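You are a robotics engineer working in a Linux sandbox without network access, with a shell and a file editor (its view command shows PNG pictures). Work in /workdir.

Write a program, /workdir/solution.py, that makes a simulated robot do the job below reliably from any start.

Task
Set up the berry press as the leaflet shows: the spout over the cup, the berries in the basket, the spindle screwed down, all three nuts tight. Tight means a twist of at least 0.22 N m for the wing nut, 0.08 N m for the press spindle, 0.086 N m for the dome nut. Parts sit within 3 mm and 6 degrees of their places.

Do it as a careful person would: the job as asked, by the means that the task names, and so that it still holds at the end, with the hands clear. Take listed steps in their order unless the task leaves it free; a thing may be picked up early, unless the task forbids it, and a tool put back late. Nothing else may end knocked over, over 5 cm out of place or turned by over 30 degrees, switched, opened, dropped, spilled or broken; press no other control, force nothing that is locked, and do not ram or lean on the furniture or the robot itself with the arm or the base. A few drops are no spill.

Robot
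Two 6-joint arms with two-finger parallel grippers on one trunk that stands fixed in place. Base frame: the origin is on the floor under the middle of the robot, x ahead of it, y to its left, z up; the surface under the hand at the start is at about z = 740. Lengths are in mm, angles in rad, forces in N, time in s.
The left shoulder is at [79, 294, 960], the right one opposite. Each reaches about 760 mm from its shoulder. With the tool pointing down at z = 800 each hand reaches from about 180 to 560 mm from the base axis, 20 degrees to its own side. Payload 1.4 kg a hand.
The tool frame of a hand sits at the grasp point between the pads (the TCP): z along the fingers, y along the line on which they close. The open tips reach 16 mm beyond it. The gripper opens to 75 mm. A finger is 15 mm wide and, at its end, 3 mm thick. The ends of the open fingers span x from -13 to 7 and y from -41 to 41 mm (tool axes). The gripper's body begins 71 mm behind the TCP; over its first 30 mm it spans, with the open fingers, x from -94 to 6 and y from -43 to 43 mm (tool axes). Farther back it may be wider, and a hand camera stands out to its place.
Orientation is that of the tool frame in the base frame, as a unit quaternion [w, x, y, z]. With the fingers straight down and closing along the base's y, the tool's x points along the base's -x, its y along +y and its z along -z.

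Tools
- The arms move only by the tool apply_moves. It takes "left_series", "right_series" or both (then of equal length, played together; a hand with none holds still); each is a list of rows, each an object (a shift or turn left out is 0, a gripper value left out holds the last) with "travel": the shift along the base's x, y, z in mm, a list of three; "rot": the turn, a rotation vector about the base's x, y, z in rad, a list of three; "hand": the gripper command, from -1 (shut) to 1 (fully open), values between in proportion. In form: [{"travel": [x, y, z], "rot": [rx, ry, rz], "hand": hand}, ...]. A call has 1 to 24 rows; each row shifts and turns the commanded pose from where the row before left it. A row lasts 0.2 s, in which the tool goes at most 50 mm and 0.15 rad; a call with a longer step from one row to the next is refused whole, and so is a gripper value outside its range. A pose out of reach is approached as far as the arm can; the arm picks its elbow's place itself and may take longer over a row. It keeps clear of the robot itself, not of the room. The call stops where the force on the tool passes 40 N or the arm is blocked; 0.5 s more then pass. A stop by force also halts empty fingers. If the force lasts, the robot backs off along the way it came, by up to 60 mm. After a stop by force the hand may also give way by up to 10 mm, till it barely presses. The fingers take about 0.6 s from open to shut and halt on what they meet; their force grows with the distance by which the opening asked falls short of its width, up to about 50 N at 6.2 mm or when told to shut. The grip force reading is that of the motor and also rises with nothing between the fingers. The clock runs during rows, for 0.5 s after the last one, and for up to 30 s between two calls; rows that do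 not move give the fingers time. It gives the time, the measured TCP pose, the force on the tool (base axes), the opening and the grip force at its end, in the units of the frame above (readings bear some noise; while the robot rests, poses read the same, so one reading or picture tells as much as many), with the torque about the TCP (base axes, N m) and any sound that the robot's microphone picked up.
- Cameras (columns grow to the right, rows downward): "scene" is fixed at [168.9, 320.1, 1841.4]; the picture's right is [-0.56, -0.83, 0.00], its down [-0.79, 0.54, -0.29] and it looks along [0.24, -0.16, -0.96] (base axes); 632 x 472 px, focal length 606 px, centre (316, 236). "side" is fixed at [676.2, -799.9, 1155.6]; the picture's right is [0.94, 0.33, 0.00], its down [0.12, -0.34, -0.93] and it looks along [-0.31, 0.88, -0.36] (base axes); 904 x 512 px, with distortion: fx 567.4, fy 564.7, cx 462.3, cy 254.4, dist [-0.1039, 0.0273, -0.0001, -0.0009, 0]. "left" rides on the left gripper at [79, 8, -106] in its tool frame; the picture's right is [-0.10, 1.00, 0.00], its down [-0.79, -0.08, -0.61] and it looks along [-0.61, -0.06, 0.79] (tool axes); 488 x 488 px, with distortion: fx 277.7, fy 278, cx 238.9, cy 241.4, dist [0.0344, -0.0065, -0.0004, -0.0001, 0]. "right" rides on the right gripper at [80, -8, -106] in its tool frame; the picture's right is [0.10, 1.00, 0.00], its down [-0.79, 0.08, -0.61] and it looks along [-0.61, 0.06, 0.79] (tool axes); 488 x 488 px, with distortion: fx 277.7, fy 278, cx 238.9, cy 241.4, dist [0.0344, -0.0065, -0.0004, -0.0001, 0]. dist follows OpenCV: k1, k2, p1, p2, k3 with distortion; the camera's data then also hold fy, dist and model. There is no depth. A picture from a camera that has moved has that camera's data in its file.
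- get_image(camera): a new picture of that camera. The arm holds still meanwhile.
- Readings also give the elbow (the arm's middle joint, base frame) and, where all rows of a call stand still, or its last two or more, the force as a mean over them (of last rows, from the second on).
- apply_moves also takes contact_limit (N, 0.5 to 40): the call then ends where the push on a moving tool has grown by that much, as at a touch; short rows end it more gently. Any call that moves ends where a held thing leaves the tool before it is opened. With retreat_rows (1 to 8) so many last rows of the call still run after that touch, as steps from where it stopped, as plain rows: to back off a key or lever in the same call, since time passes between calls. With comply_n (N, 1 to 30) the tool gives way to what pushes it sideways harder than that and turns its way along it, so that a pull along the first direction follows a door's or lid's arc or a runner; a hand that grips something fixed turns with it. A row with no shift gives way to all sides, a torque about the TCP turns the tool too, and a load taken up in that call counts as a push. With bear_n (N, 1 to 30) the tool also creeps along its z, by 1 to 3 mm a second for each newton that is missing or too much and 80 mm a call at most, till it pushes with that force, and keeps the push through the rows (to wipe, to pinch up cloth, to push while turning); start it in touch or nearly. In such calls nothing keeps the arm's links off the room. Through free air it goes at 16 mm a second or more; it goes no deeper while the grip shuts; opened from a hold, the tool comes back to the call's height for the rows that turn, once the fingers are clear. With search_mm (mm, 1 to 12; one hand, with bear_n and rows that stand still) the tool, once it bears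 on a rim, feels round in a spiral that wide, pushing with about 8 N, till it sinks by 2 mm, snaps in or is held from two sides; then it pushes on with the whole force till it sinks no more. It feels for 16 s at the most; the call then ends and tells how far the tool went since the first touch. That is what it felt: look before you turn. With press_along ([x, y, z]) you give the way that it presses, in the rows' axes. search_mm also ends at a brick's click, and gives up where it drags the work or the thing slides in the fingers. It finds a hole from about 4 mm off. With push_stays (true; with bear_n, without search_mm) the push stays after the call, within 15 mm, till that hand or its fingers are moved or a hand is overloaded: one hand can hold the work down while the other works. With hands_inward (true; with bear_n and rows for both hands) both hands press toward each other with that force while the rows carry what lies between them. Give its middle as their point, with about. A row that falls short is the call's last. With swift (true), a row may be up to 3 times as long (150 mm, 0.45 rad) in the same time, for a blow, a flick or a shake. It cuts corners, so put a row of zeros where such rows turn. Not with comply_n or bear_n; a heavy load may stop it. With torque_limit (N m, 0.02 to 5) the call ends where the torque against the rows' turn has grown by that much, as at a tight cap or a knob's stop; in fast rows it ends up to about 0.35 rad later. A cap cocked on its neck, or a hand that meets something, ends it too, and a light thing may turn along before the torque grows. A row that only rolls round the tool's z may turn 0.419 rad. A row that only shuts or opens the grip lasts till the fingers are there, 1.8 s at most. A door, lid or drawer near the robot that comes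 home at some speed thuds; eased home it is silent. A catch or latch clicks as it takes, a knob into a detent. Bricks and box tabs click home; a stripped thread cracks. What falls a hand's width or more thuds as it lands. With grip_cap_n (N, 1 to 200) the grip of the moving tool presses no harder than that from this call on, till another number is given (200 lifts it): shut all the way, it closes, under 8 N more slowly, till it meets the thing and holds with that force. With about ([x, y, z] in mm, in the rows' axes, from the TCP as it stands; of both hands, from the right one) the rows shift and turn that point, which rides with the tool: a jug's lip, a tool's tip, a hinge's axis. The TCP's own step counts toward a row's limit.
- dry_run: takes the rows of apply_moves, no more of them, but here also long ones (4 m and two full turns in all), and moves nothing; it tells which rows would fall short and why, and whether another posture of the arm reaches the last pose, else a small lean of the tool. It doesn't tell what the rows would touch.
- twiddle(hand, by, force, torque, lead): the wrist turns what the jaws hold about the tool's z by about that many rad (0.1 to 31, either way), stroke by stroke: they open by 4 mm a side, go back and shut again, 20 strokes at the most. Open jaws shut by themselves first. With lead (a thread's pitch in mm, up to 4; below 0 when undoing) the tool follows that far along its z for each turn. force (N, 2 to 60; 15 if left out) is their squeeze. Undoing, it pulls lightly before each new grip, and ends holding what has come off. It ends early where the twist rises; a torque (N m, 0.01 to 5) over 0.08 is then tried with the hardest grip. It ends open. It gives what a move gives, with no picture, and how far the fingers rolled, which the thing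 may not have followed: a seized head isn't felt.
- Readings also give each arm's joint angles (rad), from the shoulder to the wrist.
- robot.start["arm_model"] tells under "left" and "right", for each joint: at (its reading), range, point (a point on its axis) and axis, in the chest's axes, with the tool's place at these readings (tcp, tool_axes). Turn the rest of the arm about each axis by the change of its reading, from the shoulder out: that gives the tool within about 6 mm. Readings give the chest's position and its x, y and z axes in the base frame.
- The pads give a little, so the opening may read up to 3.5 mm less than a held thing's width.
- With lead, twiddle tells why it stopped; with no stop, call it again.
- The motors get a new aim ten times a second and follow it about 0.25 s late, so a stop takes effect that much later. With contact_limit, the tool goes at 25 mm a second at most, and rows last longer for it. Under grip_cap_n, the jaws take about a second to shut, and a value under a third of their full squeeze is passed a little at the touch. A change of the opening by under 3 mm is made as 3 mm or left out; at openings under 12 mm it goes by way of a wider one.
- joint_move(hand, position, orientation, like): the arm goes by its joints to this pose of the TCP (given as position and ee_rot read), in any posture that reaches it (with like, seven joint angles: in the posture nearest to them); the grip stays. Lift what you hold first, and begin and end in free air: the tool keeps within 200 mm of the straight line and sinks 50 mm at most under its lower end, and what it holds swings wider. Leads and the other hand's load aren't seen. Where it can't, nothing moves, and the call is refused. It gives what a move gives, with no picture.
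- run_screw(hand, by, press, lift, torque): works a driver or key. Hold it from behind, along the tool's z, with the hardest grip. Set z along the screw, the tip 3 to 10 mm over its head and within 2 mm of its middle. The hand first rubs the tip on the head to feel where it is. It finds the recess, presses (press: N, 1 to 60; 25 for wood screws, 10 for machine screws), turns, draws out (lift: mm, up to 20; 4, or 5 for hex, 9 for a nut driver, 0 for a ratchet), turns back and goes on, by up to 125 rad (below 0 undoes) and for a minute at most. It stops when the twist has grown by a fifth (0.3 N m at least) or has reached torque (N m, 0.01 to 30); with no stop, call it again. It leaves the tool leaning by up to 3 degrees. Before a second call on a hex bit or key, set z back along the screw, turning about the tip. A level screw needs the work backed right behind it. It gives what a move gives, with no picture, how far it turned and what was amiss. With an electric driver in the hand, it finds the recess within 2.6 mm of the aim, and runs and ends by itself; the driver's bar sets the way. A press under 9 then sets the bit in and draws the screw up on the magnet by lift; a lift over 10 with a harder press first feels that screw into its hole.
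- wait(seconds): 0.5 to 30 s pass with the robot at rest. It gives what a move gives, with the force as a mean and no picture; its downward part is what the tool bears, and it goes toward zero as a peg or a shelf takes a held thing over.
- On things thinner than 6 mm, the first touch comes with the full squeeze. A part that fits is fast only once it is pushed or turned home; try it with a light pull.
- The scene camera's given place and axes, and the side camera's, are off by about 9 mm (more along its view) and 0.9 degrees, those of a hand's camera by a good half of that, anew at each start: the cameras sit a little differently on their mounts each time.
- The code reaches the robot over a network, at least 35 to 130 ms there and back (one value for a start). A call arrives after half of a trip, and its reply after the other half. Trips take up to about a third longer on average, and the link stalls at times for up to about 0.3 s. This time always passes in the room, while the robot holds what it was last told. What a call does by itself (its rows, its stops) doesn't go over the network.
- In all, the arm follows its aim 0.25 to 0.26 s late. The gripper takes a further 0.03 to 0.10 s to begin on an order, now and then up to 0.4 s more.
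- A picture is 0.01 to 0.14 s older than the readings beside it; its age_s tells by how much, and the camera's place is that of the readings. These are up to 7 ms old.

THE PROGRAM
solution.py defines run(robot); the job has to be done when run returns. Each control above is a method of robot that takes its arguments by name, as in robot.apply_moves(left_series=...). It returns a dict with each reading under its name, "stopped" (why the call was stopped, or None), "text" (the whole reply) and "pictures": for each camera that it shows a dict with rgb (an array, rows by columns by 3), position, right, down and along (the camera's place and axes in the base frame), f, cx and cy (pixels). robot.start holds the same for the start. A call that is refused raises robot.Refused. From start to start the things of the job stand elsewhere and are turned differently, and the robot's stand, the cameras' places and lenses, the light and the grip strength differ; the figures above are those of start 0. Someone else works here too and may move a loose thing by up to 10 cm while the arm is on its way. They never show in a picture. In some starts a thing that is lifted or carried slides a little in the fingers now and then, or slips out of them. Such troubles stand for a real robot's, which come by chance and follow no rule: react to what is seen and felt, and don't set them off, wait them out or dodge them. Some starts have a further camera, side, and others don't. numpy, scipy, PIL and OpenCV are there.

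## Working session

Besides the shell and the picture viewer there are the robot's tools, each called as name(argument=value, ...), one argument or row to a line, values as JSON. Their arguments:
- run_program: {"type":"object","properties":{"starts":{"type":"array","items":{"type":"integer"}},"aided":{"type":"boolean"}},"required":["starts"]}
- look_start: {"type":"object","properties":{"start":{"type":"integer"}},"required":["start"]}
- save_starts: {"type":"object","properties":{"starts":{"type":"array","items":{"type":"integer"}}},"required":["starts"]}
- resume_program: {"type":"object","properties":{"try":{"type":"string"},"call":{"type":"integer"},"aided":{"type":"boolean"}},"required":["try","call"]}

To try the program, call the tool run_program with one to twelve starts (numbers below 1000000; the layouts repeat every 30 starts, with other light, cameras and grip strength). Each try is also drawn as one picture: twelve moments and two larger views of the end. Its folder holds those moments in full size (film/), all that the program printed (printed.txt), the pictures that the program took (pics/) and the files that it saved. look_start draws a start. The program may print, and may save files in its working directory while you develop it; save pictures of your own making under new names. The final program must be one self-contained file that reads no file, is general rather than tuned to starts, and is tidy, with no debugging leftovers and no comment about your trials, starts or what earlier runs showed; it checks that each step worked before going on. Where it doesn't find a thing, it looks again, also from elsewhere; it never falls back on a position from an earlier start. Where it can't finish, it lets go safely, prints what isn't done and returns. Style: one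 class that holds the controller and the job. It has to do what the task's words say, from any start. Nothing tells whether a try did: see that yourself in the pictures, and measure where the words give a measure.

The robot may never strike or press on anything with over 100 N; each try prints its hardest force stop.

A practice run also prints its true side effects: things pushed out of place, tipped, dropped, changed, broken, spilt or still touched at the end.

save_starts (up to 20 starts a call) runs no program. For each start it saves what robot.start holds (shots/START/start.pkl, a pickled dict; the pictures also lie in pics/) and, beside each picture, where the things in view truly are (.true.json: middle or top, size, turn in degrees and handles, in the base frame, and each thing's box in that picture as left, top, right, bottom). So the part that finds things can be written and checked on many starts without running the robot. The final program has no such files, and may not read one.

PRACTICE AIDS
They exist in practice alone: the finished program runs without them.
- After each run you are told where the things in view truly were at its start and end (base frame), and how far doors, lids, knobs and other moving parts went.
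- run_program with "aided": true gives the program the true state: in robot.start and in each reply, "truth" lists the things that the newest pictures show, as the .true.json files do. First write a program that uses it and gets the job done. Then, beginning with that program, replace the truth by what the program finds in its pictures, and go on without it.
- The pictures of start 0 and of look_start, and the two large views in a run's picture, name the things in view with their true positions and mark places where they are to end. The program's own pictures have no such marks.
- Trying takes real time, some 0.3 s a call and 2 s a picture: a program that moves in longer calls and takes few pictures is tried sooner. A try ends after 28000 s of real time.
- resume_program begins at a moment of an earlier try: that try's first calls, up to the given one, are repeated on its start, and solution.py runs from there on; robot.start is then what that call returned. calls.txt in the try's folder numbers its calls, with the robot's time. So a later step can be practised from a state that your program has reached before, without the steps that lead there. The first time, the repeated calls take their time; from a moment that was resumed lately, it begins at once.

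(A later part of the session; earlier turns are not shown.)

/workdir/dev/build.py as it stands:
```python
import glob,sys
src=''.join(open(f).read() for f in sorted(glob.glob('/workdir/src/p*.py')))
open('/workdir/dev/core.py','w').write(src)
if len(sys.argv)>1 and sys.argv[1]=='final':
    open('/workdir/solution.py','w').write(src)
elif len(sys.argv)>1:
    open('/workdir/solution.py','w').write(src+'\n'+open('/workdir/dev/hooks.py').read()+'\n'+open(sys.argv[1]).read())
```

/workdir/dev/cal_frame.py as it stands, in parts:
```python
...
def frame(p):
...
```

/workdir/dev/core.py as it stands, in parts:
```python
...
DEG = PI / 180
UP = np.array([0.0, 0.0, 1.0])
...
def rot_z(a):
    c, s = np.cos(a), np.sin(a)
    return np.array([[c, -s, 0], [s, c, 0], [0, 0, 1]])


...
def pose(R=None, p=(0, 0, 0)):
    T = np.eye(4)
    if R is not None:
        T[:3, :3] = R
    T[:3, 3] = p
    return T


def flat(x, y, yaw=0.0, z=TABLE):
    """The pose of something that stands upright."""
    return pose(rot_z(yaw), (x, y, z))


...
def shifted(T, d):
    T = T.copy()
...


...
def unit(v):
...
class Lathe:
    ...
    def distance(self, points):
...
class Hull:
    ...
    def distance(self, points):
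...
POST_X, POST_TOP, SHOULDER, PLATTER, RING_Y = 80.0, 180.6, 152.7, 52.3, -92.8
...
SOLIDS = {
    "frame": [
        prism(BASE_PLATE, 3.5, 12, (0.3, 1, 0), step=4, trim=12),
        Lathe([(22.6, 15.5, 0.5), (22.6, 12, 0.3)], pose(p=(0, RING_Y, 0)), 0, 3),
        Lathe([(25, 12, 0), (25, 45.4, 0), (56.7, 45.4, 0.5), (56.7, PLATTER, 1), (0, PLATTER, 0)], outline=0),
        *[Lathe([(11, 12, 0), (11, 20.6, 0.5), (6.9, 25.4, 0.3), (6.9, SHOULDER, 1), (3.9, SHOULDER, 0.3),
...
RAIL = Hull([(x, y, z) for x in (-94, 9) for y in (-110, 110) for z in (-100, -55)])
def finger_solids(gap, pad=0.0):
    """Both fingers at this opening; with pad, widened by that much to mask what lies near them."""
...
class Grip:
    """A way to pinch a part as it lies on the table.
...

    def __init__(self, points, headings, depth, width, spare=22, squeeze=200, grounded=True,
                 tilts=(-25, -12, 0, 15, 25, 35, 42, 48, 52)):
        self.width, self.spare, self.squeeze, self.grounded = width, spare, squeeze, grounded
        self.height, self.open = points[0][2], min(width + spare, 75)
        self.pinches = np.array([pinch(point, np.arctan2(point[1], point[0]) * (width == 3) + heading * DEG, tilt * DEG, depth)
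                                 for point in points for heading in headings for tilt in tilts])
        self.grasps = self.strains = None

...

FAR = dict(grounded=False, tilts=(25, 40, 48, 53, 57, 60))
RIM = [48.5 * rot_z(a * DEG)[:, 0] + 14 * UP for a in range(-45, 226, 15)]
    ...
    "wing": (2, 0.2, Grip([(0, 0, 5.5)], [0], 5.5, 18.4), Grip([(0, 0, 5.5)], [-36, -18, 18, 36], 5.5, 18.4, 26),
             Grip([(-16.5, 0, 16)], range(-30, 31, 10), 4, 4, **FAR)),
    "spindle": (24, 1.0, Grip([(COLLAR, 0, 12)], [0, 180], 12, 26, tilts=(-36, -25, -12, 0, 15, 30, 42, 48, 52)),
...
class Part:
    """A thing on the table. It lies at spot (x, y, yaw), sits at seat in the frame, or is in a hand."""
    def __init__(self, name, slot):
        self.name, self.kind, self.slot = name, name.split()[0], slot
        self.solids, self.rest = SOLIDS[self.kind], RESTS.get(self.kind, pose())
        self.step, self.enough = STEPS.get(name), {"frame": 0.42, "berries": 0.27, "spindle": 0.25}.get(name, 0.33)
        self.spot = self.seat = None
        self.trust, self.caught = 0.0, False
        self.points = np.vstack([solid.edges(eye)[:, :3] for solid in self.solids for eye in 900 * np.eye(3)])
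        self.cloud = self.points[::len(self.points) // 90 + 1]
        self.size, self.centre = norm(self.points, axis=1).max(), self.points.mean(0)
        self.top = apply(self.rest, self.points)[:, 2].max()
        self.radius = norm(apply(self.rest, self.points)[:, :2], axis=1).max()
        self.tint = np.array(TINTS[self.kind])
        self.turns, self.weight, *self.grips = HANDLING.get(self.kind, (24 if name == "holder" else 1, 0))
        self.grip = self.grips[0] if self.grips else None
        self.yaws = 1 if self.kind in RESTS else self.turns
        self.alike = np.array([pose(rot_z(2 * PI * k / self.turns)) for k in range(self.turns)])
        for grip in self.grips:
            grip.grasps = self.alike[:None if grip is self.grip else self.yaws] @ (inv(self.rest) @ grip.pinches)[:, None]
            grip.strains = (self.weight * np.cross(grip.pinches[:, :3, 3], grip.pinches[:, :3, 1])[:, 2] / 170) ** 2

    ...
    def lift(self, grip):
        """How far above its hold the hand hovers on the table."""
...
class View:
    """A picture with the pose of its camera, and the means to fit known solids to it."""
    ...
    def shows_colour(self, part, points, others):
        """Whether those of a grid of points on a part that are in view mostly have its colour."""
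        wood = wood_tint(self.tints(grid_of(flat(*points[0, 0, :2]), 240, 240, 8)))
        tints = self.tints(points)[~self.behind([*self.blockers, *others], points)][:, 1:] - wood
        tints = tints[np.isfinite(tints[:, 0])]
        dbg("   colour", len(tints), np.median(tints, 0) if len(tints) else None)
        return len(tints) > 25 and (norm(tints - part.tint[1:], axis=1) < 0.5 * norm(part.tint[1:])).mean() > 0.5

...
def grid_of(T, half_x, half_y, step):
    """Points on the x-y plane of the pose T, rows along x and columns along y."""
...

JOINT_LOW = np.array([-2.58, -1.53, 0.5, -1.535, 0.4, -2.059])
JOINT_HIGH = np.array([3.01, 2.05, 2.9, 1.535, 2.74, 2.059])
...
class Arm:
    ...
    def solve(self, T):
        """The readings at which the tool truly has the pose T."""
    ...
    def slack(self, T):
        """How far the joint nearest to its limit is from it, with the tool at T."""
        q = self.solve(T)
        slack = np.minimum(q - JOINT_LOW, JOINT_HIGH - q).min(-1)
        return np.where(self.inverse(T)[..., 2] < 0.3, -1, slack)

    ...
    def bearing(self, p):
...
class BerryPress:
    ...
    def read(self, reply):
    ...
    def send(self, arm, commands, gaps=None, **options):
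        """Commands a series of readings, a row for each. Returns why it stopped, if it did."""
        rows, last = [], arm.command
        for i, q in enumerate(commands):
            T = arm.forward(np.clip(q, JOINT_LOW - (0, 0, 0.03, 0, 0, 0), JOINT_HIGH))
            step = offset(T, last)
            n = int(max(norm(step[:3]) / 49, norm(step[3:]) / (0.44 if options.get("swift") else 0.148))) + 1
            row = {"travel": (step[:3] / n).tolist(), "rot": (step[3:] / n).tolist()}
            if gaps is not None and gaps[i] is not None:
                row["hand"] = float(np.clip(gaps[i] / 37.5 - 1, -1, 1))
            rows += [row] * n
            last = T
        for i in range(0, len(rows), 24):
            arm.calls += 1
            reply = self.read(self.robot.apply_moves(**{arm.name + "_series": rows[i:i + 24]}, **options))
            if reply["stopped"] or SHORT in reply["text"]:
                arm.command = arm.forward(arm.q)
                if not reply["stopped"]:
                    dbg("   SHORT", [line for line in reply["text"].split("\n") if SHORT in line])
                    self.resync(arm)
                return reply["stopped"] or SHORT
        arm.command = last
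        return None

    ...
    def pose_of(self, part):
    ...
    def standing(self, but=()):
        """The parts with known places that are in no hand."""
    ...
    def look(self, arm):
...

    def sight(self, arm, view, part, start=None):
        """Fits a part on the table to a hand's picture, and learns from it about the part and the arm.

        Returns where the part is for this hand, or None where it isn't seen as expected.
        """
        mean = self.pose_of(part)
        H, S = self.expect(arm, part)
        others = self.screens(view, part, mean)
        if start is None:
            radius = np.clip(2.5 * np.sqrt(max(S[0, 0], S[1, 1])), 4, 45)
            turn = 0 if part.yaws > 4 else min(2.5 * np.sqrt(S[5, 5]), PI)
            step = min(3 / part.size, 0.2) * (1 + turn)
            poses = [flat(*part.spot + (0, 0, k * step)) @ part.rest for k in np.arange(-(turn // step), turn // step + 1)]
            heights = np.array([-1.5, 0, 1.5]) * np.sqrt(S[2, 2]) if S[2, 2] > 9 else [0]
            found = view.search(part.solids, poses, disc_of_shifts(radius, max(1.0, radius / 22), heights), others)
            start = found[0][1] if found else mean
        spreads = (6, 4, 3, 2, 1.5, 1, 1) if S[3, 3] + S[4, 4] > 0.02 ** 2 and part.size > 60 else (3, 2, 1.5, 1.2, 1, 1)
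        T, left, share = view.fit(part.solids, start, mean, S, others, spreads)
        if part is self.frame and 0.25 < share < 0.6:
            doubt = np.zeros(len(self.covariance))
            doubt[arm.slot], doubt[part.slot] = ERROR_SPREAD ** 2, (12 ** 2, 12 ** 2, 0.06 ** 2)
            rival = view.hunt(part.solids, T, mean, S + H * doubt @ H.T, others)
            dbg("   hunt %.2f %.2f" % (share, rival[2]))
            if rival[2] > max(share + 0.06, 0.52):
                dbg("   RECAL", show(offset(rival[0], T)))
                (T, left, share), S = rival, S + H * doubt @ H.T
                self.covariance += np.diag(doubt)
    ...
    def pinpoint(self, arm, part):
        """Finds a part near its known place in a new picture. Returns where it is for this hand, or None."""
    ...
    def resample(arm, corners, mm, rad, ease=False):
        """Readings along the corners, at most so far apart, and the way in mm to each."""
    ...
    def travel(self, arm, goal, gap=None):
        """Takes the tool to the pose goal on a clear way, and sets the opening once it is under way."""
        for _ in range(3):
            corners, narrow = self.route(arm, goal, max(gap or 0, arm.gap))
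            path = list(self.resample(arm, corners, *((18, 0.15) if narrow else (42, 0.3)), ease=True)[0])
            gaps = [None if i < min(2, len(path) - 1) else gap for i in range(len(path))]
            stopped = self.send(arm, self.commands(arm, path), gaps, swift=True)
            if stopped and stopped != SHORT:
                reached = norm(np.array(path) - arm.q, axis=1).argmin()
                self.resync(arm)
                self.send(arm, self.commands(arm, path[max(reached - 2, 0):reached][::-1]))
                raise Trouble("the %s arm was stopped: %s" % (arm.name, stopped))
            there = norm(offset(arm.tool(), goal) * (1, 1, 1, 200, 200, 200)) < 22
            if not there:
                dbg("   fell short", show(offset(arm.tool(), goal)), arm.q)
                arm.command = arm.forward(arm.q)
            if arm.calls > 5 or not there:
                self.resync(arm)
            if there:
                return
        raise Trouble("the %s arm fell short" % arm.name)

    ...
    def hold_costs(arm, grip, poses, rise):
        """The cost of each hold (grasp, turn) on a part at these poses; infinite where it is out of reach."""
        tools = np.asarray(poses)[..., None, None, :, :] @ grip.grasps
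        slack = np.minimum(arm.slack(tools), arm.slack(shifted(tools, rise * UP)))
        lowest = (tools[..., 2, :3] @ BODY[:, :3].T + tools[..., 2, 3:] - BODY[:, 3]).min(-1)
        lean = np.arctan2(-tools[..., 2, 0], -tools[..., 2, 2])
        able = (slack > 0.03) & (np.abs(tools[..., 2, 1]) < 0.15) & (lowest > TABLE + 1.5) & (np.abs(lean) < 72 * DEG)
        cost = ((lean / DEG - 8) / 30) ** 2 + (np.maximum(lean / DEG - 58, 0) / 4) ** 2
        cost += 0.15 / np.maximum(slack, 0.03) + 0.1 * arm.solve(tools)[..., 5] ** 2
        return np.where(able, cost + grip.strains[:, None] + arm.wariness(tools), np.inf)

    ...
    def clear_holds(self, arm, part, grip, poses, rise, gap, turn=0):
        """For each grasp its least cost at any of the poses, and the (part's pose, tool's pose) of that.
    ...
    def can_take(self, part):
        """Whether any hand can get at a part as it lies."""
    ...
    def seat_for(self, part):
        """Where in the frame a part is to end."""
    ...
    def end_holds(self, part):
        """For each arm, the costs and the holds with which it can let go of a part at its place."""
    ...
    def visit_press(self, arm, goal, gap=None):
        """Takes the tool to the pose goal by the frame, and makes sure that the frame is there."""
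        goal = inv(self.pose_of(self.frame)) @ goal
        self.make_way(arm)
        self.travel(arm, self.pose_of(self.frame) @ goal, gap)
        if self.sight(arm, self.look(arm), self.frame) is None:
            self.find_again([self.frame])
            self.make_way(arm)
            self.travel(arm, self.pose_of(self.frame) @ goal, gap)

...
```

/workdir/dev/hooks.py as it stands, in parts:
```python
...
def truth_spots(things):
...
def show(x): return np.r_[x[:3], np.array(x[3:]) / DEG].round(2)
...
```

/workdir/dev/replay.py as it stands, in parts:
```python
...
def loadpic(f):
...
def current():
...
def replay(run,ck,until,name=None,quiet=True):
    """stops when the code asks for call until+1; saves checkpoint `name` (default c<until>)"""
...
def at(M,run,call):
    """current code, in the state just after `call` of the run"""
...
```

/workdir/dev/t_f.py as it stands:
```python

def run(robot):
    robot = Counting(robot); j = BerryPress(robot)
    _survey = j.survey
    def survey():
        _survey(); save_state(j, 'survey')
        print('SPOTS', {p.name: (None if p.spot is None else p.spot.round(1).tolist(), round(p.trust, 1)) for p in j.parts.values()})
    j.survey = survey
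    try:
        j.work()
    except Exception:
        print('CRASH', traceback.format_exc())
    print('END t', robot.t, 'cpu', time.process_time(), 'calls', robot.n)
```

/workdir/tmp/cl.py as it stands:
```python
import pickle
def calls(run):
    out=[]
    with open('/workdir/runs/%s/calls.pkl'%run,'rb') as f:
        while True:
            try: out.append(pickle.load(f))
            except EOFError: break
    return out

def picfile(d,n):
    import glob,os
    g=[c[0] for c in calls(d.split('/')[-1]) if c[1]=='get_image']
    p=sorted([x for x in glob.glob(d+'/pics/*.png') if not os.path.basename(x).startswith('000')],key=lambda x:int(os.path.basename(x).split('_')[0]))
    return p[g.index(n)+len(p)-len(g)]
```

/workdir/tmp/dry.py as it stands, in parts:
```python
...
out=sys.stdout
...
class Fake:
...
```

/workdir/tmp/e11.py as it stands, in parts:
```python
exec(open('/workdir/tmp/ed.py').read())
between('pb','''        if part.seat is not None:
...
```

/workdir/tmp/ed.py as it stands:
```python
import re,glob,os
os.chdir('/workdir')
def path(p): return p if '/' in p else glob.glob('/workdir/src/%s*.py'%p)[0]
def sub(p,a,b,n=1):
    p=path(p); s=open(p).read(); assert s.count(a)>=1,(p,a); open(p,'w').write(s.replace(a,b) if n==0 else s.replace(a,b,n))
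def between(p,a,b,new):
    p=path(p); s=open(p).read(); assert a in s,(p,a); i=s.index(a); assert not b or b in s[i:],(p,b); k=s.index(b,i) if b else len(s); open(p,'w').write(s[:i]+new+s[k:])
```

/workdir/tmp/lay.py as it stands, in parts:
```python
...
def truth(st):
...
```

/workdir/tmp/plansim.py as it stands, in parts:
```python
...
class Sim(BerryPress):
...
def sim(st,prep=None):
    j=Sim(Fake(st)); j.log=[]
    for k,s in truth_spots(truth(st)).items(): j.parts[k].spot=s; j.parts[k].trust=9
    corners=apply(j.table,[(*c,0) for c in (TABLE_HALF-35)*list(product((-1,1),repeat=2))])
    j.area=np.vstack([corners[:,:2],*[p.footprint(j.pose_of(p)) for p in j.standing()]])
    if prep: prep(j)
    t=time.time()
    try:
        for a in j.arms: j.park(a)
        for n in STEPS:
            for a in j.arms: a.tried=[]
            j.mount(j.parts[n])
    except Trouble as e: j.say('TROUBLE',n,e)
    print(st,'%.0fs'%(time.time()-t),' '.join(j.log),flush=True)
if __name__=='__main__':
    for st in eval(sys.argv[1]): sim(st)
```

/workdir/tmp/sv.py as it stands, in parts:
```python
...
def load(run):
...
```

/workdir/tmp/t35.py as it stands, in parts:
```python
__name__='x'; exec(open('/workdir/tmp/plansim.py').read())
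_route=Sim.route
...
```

```bash
cd /workdir && cat > tmp/t52.py <<'E'
import sys; sys.argv=['x','[]']
exec(open('/workdir/tmp/plansim.py').read().replace("if __name__=='__main__':","if 0:").replace("    print(st,'%.0fs'","    globals()['J']=j\n    print(st,'%.0fs'"))
sim(1); j=J; p=j.parts['wing 1']
print(p.spot,j.frame.spot,j.parts['leaflet'].spot,j.can_take(p),[(q.name,q.spot) for q in j.standing() if q.spot is not None])
for g in p.grips:
    for a in j.arms:
        c=j.hold_costs(a,g,[j.pose_of(p)],p.lift(g)); print(a.name,np.isfinite(c).sum(),c.min(),j.clear_holds(a,p,g,[j.pose_of(p)],p.lift(g),g.open)[0].min())
print({a.name:v[0] for a,v in j.end_holds(p).items()})
E
python3 tmp/t52.py; grep "^1 " tmp/ps0.txt | cut -c1-400
```

```text
1 11s cup:l15 @15 pan:l-0 @-0 disc:l15 @15 basket:l15 @15 berries:l15 @15 plate:l15 @15 PULL120 PULL40 yoke:l35 @35 TROUBLE wing 1 no hand can carry the wing 1
[787.   359.     0.61] [370.07 433.8    0.03] [430.   742.    -0.79] False [('frame', array([370.07, 433.8 ,   0.03])), ('holder', array([534.  , 237.  ,  -0.79])), ('leaflet', array([430.  , 742.  ,  -0.79])), ('wing 1', array([787.  , 359.  ,   0.61])), ('wing 2', array([477.  ,  37.  ,  -1.95])), ('spindle', array([630.  , 503.  ,   0.42])), ('handle', array([599.  , 143.  ,  -0.86])), ('dome', array([616.  , -67.  ,  -2.79]))]
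left 0 inf inf
right 0 inf inf
left 0 inf inf
right 0 inf inf
left 0 inf inf
right 0 inf inf
{'left': array([2.81, 2.01, 1.43, 1.15, 1.36, 1.91, 2.52, 3.13, 3.64]), 'right': array([inf, inf, inf, inf, inf, inf, inf, inf, inf])}
1 15s cup:l15 @15 pan:l-0 @-0 disc:l15 @15 basket:l15 @15 berries:l15 @15 plate:l15 @15 PULL120 PULL40 yoke:l35 @35 wing 1:l57L > wing 1:l15 @15 Sl220 wing 2:l15 @15 Sl220 spindle:l42 > spindle:l-36 @46 Sl220 handle:l25 @25 dome:l48 @48 Sl220
```

```bash
cd /workdir && cat > tmp/e12.py <<'E'
exec(open('/workdir/tmp/ed.py').read())
sub('p4','-1.53, 0.5,','-1.53, 0.38,')
sub('p4','''        slack = np.minimum(q - JOINT_LOW, JOINT_HIGH - q).min(-1)''','''        slack = np.minimum((q - JOINT_LOW) * (1, 1, 0.5, 1, 1, 1), JOINT_HIGH - q).min(-1)''')
sub('p4','''with the tool at T."""
        q = self.solve(T)''','''with the tool at T. A straight elbow counts double."""
        q = self.solve(T)''')
sub('p5','np.clip(q, JOINT_LOW - (0, 0, 0.03, 0, 0, 0), JOINT_HIGH)','np.clip(q, JOINT_LOW, JOINT_HIGH)')
sub('p6','''            path = list(self.resample(arm, corners, *((18, 0.15) if narrow else''','''            slowly = narrow or corners[:, 2].min() < 0.62
            path = list(self.resample(arm, corners, *((18, 0.15) if slowly else''')
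E
python3 tmp/e12.py && python3 dev/build.py; cat > tmp/t53.py <<'E'
import sys; sys.argv=['x','[]']
exec(open('/workdir/tmp/dry.py').read())
j=BerryPress(Fake(0)); out=[]
for st in range(30):
    for k,s in truth_spots(truth(st)).items():
        p=j.parts[k]
        if not p.grips: continue
        best=-99
        for a in j.arms:
            if a.distance(s)<600: best=99; break
            u=rot_z(a.bearing(s))[:,0]
            ds=np.arange(-20,60,2.); poses=np.array([shifted(flat(*s),d*u)@p.rest for d in ds])
            for g in p.grips:
                ok=np.isfinite(j.hold_costs(a,g,poses,p.lift(g)).min((1,2)))
                if ok.any(): best=max(best,ds[ok].max())
        if best<40: out.append((best,st,k,round(min(a.distance(s) for a in j.arms))))
print(sorted(out))
E
python3 tmp/t53.py
```

```text
[(np.float64(2.0), 1, 'wing 1', 729), (np.float64(12.0), 15, 'yoke', 705), (np.float64(20.0), 13, 'handle', 640), (np.float64(22.0), 7, 'spindle', 699), (np.float64(24.0), 9, 'plate', 700), (np.float64(26.0), 29, 'spindle', 694), (np.float64(34.0), 17, 'yoke', 688)]
```

```bash
cd /workdir && cat > tmp/e13.py <<'E'
exec(open('/workdir/tmp/ed.py').read())
sub('p2','''             Grip([(-16.5, 0, 16)], range(-30, 31, 10), 4, 4, **FAR)),''','''             *[Grip([(-16.5 - x, 0, 16)], range(-30, 31, 10), 4, 4, risk=0.6 * x, **FAR) for x in (0, 3, 5.5)]),''')
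sub('p2','''grounded=True,
                 tilts''','''grounded=True, risk=0,
                 tilts''')
sub('p2','''        self.width, self.spare, self.squeeze, self.grounded = width, spare, squeeze, grounded''','''        self.width, self.spare, self.squeeze, self.grounded, self.risk = width, spare, squeeze, grounded, risk''')
sub('p2','''[:, 2] / 170) ** 2''','''[:, 2] / 170) ** 2 + grip.risk''')
sub('p2','tilts=(25, 40, 48, 53, 57, 60))','tilts=(25, 40, 48, 53, 57, 59, 61))')
E
python3 tmp/e13.py && python3 dev/build.py; python3 tmp/t53.py; python3 tmp/plansim.py "[1,10,25]" | cut -c1-500
cat > tmp/t54.py <<'E'
exec(open('/workdir/dev/replay.py').read())
M=current(); globals().update({k:v for k,v in M.items() if k[0]!='_'})
M['BerryPress'].note=lambda j,view,part,T,others,share,x,chi: print('    see',part.name,'%.2f %.1f'%(share,chi),show(x))
for run,call,name in (('047_start73',220,'yoke'),('047_start77',204,'yoke'),('047_start79',150,'yoke'),('047_start79',450,'spindle')):
    j=at(M,run,call-1); arm=j.left if j.robot.C[call][2]['camera']=='left' else j.right; part=j.parts[name]
    print(run,part.spot); T=j.pinpoint(arm,part); print('  ->',None if T is None else T[:3,3])
E
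python3 tmp/t54.py
```

```text
[(np.float64(6.0), 1, 'wing 1', 729), (np.float64(18.0), 15, 'yoke', 705), (np.float64(20.0), 13, 'handle', 640), (np.float64(24.0), 7, 'spindle', 699), (np.float64(26.0), 9, 'plate', 700), (np.float64(28.0), 29, 'spindle', 694), (np.float64(34.0), 17, 'yoke', 688)]
1 16s cup:l15 @15 pan:l-0 @-0 disc:l15 @15 basket:l15 @15 berries:l15 @15 plate:l15 @15 PULL120 PULL40 yoke:l35 @35 wing 1:l57L > wing 1:l15 @15 Sl220 wing 2:l15 @15 Sl220 spindle:l42 > spindle:l-36 @46 Sl220 handle:l25 @25 dome:l48 @48 Sl220
10 27s yoke:r15 > handle:r25 > PULL140 PULL140 cup:r52 @52 pan:l15 > pan:r25 @25 disc:r25 @25 basket:l15 > basket:r15 @15 berries:l-0 > berries:r15 @15 plate:r15 @15 yoke:r15 @15 wing 1:r15 @15 Sr220 wing 2:r15 @15 Sr230 spindle:r-12 @70 Sr210 handle:r25 @25 dome:r15 @15 Sr220
25 17s cup:l35 @35 pan:l15 @15 disc:l25 @25 basket:l25 @25 berries:l35 @35 plate:l35 @35 PULL140 PULL140 yoke:l52 @52 wing 1:l15 @15 Sl210 wing 2:l15 @15 Sl230 spindle:r40L > spindle:l-12 @70 Sl220 handle:l15 @15 dome:l15 @15 Sl230
047_start73 [322.03 -28.31   1.58]
   pinpoint [(2.8, array([-2.46, -9.9 , -0.  ])), (-3.0, array([-2.62, -7.69, -0.  ]))]
    see yoke 0.68 2.0 [ 0.    0.49  0.42 -0.42 -0.06 -0.12]
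  -> [319.55 -37.64 740.4 ]
047_start77 [ 738.36 -169.43    0.85]
   pinpoint [(8.0, array([-1.92,  3.93,  0.  ])), (-11.3, array([44.94,  1.8 ,  1.21]))]
    see yoke 0.84 1.6 [ 0.03  0.08 -2.03 -0.18  0.34 -0.  ]
  -> [ 736.67 -165.25  738.34]
047_start79 [680.48 -46.51   0.34]
   pinpoint [(6.2, array([-1.07,  5.07, -0.  ])), (-1.5, array([-18.09,  -3.75,  -0.  ])), (-12.0, array([ 42.38, -10.15,  -1.3 ]))]
    see yoke 0.75 4.9 [-1.47 -0.77 -6.01 -0.19  0.3   0.14]
  -> [678.8  -42.03 738.47]
047_start79 [ 287.42 -299.68    1.  ]
   pinpoint [(3.4, array([4.12, 1.11, 0.05])), (-1.6, array([7.17, 0.05, 0.11])), (-2.8, array([18.38, 18.3 ,  3.13]))]
    see spindle 0.49 0.0 [ 0.07  0.08  0.04 -0.04  0.05  0.05]
  -> [ 273.49 -330.6   746.53]
```

```bash
cd /workdir && cat > tmp/t52.py <<'E'
import sys; sys.argv=['x','[]']
exec(open('/workdir/tmp/plansim.py').read().replace("if __name__=='__main__':","if 0:"))
f=Sim.fetch
def fetch(s,part):
    if part.name=='spindle':
        print('frame',s.frame.spot,[a.distance(s.frame.spot) for a in s.arms],[a.bearing(s.frame.spot) for a in s.arms])
        for a,v in s.end_holds(part).items():
            T=s.pose_of(s.frame)@s.seat_for(part)@pose(p=part.step.release*UP)
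            print(a.name,v[0],'\n  raw',s.hold_costs(a,part.grip,[T],23)[0].min(1))
    return f(s,part)
Sim.fetch=fetch
sim(25); sim(10)
E
python3 tmp/t52.py | cut -c1-300
```

```text
frame [454.76 282.91   1.87] [np.float64(395.12886776857056), np.float64(704.0057575638539)] [np.float64(-0.04325405300833942), np.float64(0.975525455647725)]
left [ 2.27  3.39 13.58   inf   inf   inf   inf   inf   inf   inf   inf   inf   inf   inf  7.75  4.8   3.92  3.53] 
  raw [ 1.77  2.88 13.     inf   inf   inf   inf   inf   inf   inf   inf   inf   inf 10.71  4.71  3.17  2.62  2.3 ]
right [  inf   inf 14.37   inf   inf   inf   inf   inf   inf   inf   inf   inf   inf   inf   inf   inf   inf   inf] 
  raw [  inf   inf 13.32   inf   inf   inf   inf   inf   inf   inf   inf   inf   inf   inf   inf   inf   inf   inf]
25 16s cup:l35 @35 pan:l15 @15 disc:l25 @25 basket:l25 @25 berries:l35 @35 plate:l35 @35 PULL140 PULL140 yoke:l52 @52 wing 1:l15 @15 Sl210 wing 2:l15 @15 Sl230 spindle:r40L > spindle:l-12 @70 Sl220 handle:l15 @15 dome:l15 @15 Sl230
frame [ 439.89 -295.65    0.95] [np.float64(706.4799351006573), np.float64(379.9135550095157)] [np.float64(-1.0030653573466057), np.float64(0.011451123998231491)]
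left [  inf   inf 14.82   inf   inf   inf   inf   inf   inf   inf   inf   inf   inf   inf   inf   inf   inf   inf] 
  raw [  inf   inf 13.38   inf   inf   inf   inf   inf   inf   inf   inf   inf   inf   inf   inf   inf   inf   inf]
right [ 2.28  3.42 13.66   inf   inf   inf   inf   inf   inf   inf   inf   inf   inf   inf  6.57  4.45  3.7   3.45] 
  raw [ 1.78  2.9  13.06   inf   inf   inf   inf   inf   inf   inf   inf   inf   inf 10.37  4.72  3.12  2.57  2.25]
10 26s yoke:r15 > handle:r25 > PULL140 PULL140 cup:r52 @52 pan:l15 > pan:r25 @25 disc:r25 @25 basket:l15 > basket:r15 @15 berries:l-0 > berries:r15 @15 plate:r15 @15 yoke:r15 @15 wing 1:r15 @15 Sr220 wing 2:r15 @15 Sr230 spindle:r-12 @70 Sr210 handle:r25 @25 dome:r15 @15 Sr220
```

```bash
cd /workdir && python3 - <<'E'
exec(open('/workdir/tmp/ed.py').read())
sub('p6','(np.maximum(lean / DEG - 58, 0) / 4) ** 2','(np.maximum(lean / DEG - 59, 0) / 2.5) ** 2')
E
python3 dev/build.py; python3 tmp/plansim.py "[10,25]" | cut -c1-500
cat > tmp/t55.py <<'E'
exec(open('/workdir/dev/replay.py').read())
M=current(); globals().update({k:v for k,v in M.items() if k[0]!='_'})
M['BerryPress'].note=lambda *a:None
# berries colour test: pictures taken over the basket with and without the berries in it
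import re
for d in sorted(glob.glob('/workdir/runs/047_start*')):
    run=os.path.basename(d); ck={l[11:].split(' call')[0]:int(l.split(' call ')[1].split()[0]) for l in open(d+'/out.txt') if l.startswith('CHECKPOINT')}
    for name,n in (('basket_done',ck.get('basket_done')),('plate_done',None)):
        if name=='plate_done':
            if 'berries_done' not in ck: continue
            ns=[int(os.path.basename(f)[:4]) for f in sorted(glob.glob(d+'/fits/*.pkl'))]
            ns=[k for k in ns if k>ck['berries_done']][:3]
        else: ns=[n] if n else []
        for n in ns:
            if not os.path.exists(d+'/fits/%04d.pkl'%n): continue
            rec=[]
            with open(d+'/fits/%04d.pkl'%n,'rb') as f:
                while True:
                    try: rec.append(pickle.load(f))
                    except EOFError: break
            fr=[r for r in rec if r['part']=='frame']
            if not fr: continue
            r=fr[0]; v=View(loadpic(picfile(d,n)),r['cam']); cam=[c[2]['camera'] for c in calls(run) if c[0]==n][0]
            tool=[t for t in r['tools'] if t[0]==cam][0]; v.blockers.append((finger_solids(tool[2],1.2)+[RAIL],tool[1]))
            T=r['T']@pose(p=(0,0,PLATTER+4+9.2)); p=Part('berries',None)
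            others=[(SOLIDS['basket'],r['T']@pose(p=(0,0,PLATTER+4))),(SOLIDS['frame'],r['T'])]+([(SOLIDS[tool[3]],r['others'][tool[3]])] if tool[3] else [])
            print(run,name,n,tool[3],end=''); print('  =>',v.shows_colour(p,grid_of(shifted(T,38*UP),14,14,2),others))
E
python3 tmp/t55.py | paste - - | cut -c1-150
```

```text
10 26s yoke:r15 > handle:r25 > PULL140 PULL140 cup:r52 @52 pan:l15 > pan:r25 @25 disc:r25 @25 basket:l15 > basket:r15 @15 berries:l-0 > berries:r15 @15 plate:r15 @15 yoke:r15 @15 wing 1:r15 @15 Sr220 wing 2:r15 @15 Sr230 spindle:l15 > spindle:r48 @-34 Sr210 handle:r25 @25 dome:r15 @15 Sr220
25 16s cup:l35 @35 pan:l15 @15 disc:l25 @25 basket:l25 @25 berries:l35 @35 plate:l35 @35 PULL140 PULL140 yoke:l52 @52 wing 1:l15 @15 Sl210 wing 2:l15 @15 Sl230 spindle:r40L > spindle:l0 > spindle:l-36 @46 Sl220 handle:l15 @15 dome:l15 @15 Sl230
047_start72 basket_done 125 None   colour 0 None	  => False
047_start73 basket_done 118 None   colour 156 [ 0.11 -0.15]	  => False
047_start73 plate_done 143 plate   colour 90 [0.25 0.51]	  => True
047_start73 plate_done 144 plate   colour 89 [0.25 0.51]	  => True
047_start74 basket_done 103 None   colour 2 [-0.1   0.22]	  => False
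047_start75 basket_done 100 None   colour 187 [ 0.11 -0.19]	  => False
047_start76 basket_done 109 None   colour 190 [ 0.12 -0.2 ]	  => False
047_start76 plate_done 137 plate   colour 114 [0.31 0.52]	  => True
047_start76 plate_done 138 plate   colour 112 [0.31 0.52]	  => True
047_start77 basket_done 120 None   colour 203 [ 0.1  -0.15]	  => False
047_start77 plate_done 146 plate   colour 101 [0.4  0.35]	  => True
047_start77 plate_done 147 plate   colour 101 [0.4  0.34]	  => True
047_start78 basket_done 100 None   colour 191 [ 0.1  -0.16]	  => False
047_start78 plate_done 125 plate   colour 67 [0.38 0.38]	  => True
047_start78 plate_done 126 plate   colour 69 [0.38 0.39]	  => True
047_start79 basket_done 106 None   colour 199 [ 0.09 -0.17]	  => False
047_start79 plate_done 132 plate   colour 94 [0.38 0.33]	  => True
047_start79 plate_done 133 plate   colour 94 [0.39 0.34]	  => True
047_start80 basket_done 107 None   colour 196 [ 0.1 -0.2]	  => False
047_start80 plate_done 136 plate   colour 142 [0.33 0.44]	  => True
047_start80 plate_done 137 plate   colour 142 [0.32 0.43]	  => True
047_start81 basket_done 121 None   colour 187 [ 0.11 -0.18]	  => False
047_start81 plate_done 149 plate   colour 117 [0.4  0.29]	  => True
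047_start81 plate_done 150 plate   colour 115 [0.41 0.3 ]	  => True
047_start82 basket_done 134 None   colour 5 [-0.1   0.17]	  => False
047_start83 basket_done 118 None   colour 195 [ 0.1  -0.18]	  => False
```

```bash
cd /workdir && python3 - <<'E'
exec(open('/workdir/tmp/ed.py').read())
sub('p3','(norm(tints - part.tint[1:], axis=1) < 0.5 * norm(part.tint[1:])).mean() > 0.5','np.median(tints @ unit(part.tint[1:])) > 0.5 * norm(part.tint[1:])')
E
python3 dev/build.py; cat > tmp/t56.py <<'E'
exec(open('/workdir/dev/replay.py').read())
M=current(); globals().update({k:v for k,v in M.items() if k[0]!='_'})
M['BerryPress'].note=lambda j,view,part,T,others,share,x,chi: print('    see',part.name,'%.2f %.1f'%(share,chi),show(x))
for run in ('047_start78','047_start80'):
    d='/workdir/runs/'+run; L=open(d+'/out.txt').read().split('\n')
    i=[k for k,l in enumerate(L) if 'CHECKPOINT spindle_done' in l][0]
    sees=[l for l in L[i:] if l.startswith('   see ') and ' frame ' in l][:5]
    for l in sees:
        call=int(l.split()[1]); print(run,l[:90])
        j=at(M,run,call-1); arm=j.left if j.robot.C[call][2]['camera']=='left' else j.right
        j.sight(arm,j.look(arm),j.frame)
E
timeout 550 python3 tmp/t56.py 2>&1 | cut -c1-150
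```

```text
047_start78    see 0651 frame share 0.26 chi 4.4 [ 9.22 -6.22  0.57 -0.19 -0.25 -0.36] 
   hunt 0.30 0.56
   RECAL [ 4.78 -3.47 10.71  0.33 -1.21 -0.42]
    see frame 0.56 2.5 [ 12.15 -16.99  10.54  -0.41  -0.86  -2.22]
047_start78    see 0659 frame share 0.78 chi 1.1 [ 6.05  3.44 -0.98 -0.11  0.17 -0.74] 
    see frame 0.78 1.5 [ 6.13  3.38 -0.94 -0.17  0.12 -0.77]
047_start78    see 0664 frame share 0.24 chi 4.9 [10.18 -6.3   0.11 -0.14 -0.28 -0.29] 
   hunt 0.32 0.54
   RECAL [ 5.68 -4.32  8.14 -0.21 -1.08  0.32]
    see frame 0.54 2.2 [ 13.69 -16.37   9.16  -0.5   -0.72  -1.82]
047_start78    see 0669 frame share 0.25 chi 4.6 [10.22 -3.9  -0.02 -0.08 -0.29  0.17] 
   hunt 0.26 0.56
   RECAL [ 4.09 -6.57 11.08 -0.11 -0.95 -0.04]
    see frame 0.56 2.5 [ 13.83 -16.09  10.48  -0.42  -0.91  -1.75]
047_start78    see 0676 frame share 0.26 chi 4.0 [10.08 -3.1   0.11  0.04 -0.18 -0.12] 
   hunt 0.28 0.57
   RECAL [ 3.34 -6.33 10.4  -0.12 -0.78  0.05]
    see frame 0.57 2.7 [ 13.43 -16.08  10.78  -0.42  -0.8   -1.75]
047_start80    see 0718 frame share 0.57 chi 4.3 [-3.91  0.11 -1.27 -0.11  0.26  0.17] 
   hunt 0.59 0.65
   RECAL [ 1.17 -2.09  1.65  0.3  -0.45  0.25]
    see frame 0.65 0.2 [-1.74 -3.24  1.09  0.15 -0.2   0.95]
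047_start80    see 0719 frame share 0.57 chi 3.2 [-3.51 -0.37 -1.16 -0.1   0.27  0.19] 
   hunt 0.59 0.65
    see frame 0.59 8.8 [-2.51 -1.13 -0.37 -0.09  0.22  0.71]
047_start80    see 0721 frame share 0.58 chi 3.3 [-3.38 -0.86 -1.32 -0.15  0.29  0.27] 
   hunt 0.53 0.64
   RECAL [ 1.13 -2.66  1.18  0.38 -0.16  0.55]
    see frame 0.64 0.2 [-1.16 -2.    2.44  0.36 -0.16  1.26]
047_start80    see 0724 frame share 0.60 chi 2.6 [-2.74  0.34 -0.23 -0.    0.14  0.24] 
   hunt 0.58 0.65
   RECAL [ 1.07 -1.44  0.89  0.34 -0.32  0.41]
    see frame 0.65 0.2 [-0.62 -1.86  1.68  0.32 -0.27  1.16]
047_start80    see 0730 frame share 0.59 chi 2.2 [-2.11 -0.76 -1.05 -0.13  0.1   0.26] 
   hunt 0.59 0.64
    see frame 0.59 4.1 [-1.8   1.43  0.92 -0.01 -0.14  0.35]
```

```bash
cd /workdir && python3 - <<'E'
exec(open('/workdir/tmp/ed.py').read())
sub('p5','def sight(self, arm, view, part, start=None):','def sight(self, arm, view, part, start=None, hopeless=0.0):')
sub('p5','''        Returns where the part is for this hand, or None where it isn't seen as expected.''','''        Returns where the part is for this hand, or None where it isn't seen as expected. A frame
        that fits badly, but for more than the hopeless share, puts the arm's calibration in doubt.''')
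sub('p5','0.25 < share < 0.6','hopeless < share < 0.6')
sub('p7','self.sight(arm, self.look(arm), self.frame) is None','self.sight(arm, self.look(arm), self.frame, hopeless=0.25) is None')
E
python3 dev/build.py dev/t_f.py && python3 tmp/names.py
```

```text
undefined set()
self attrs set()
```

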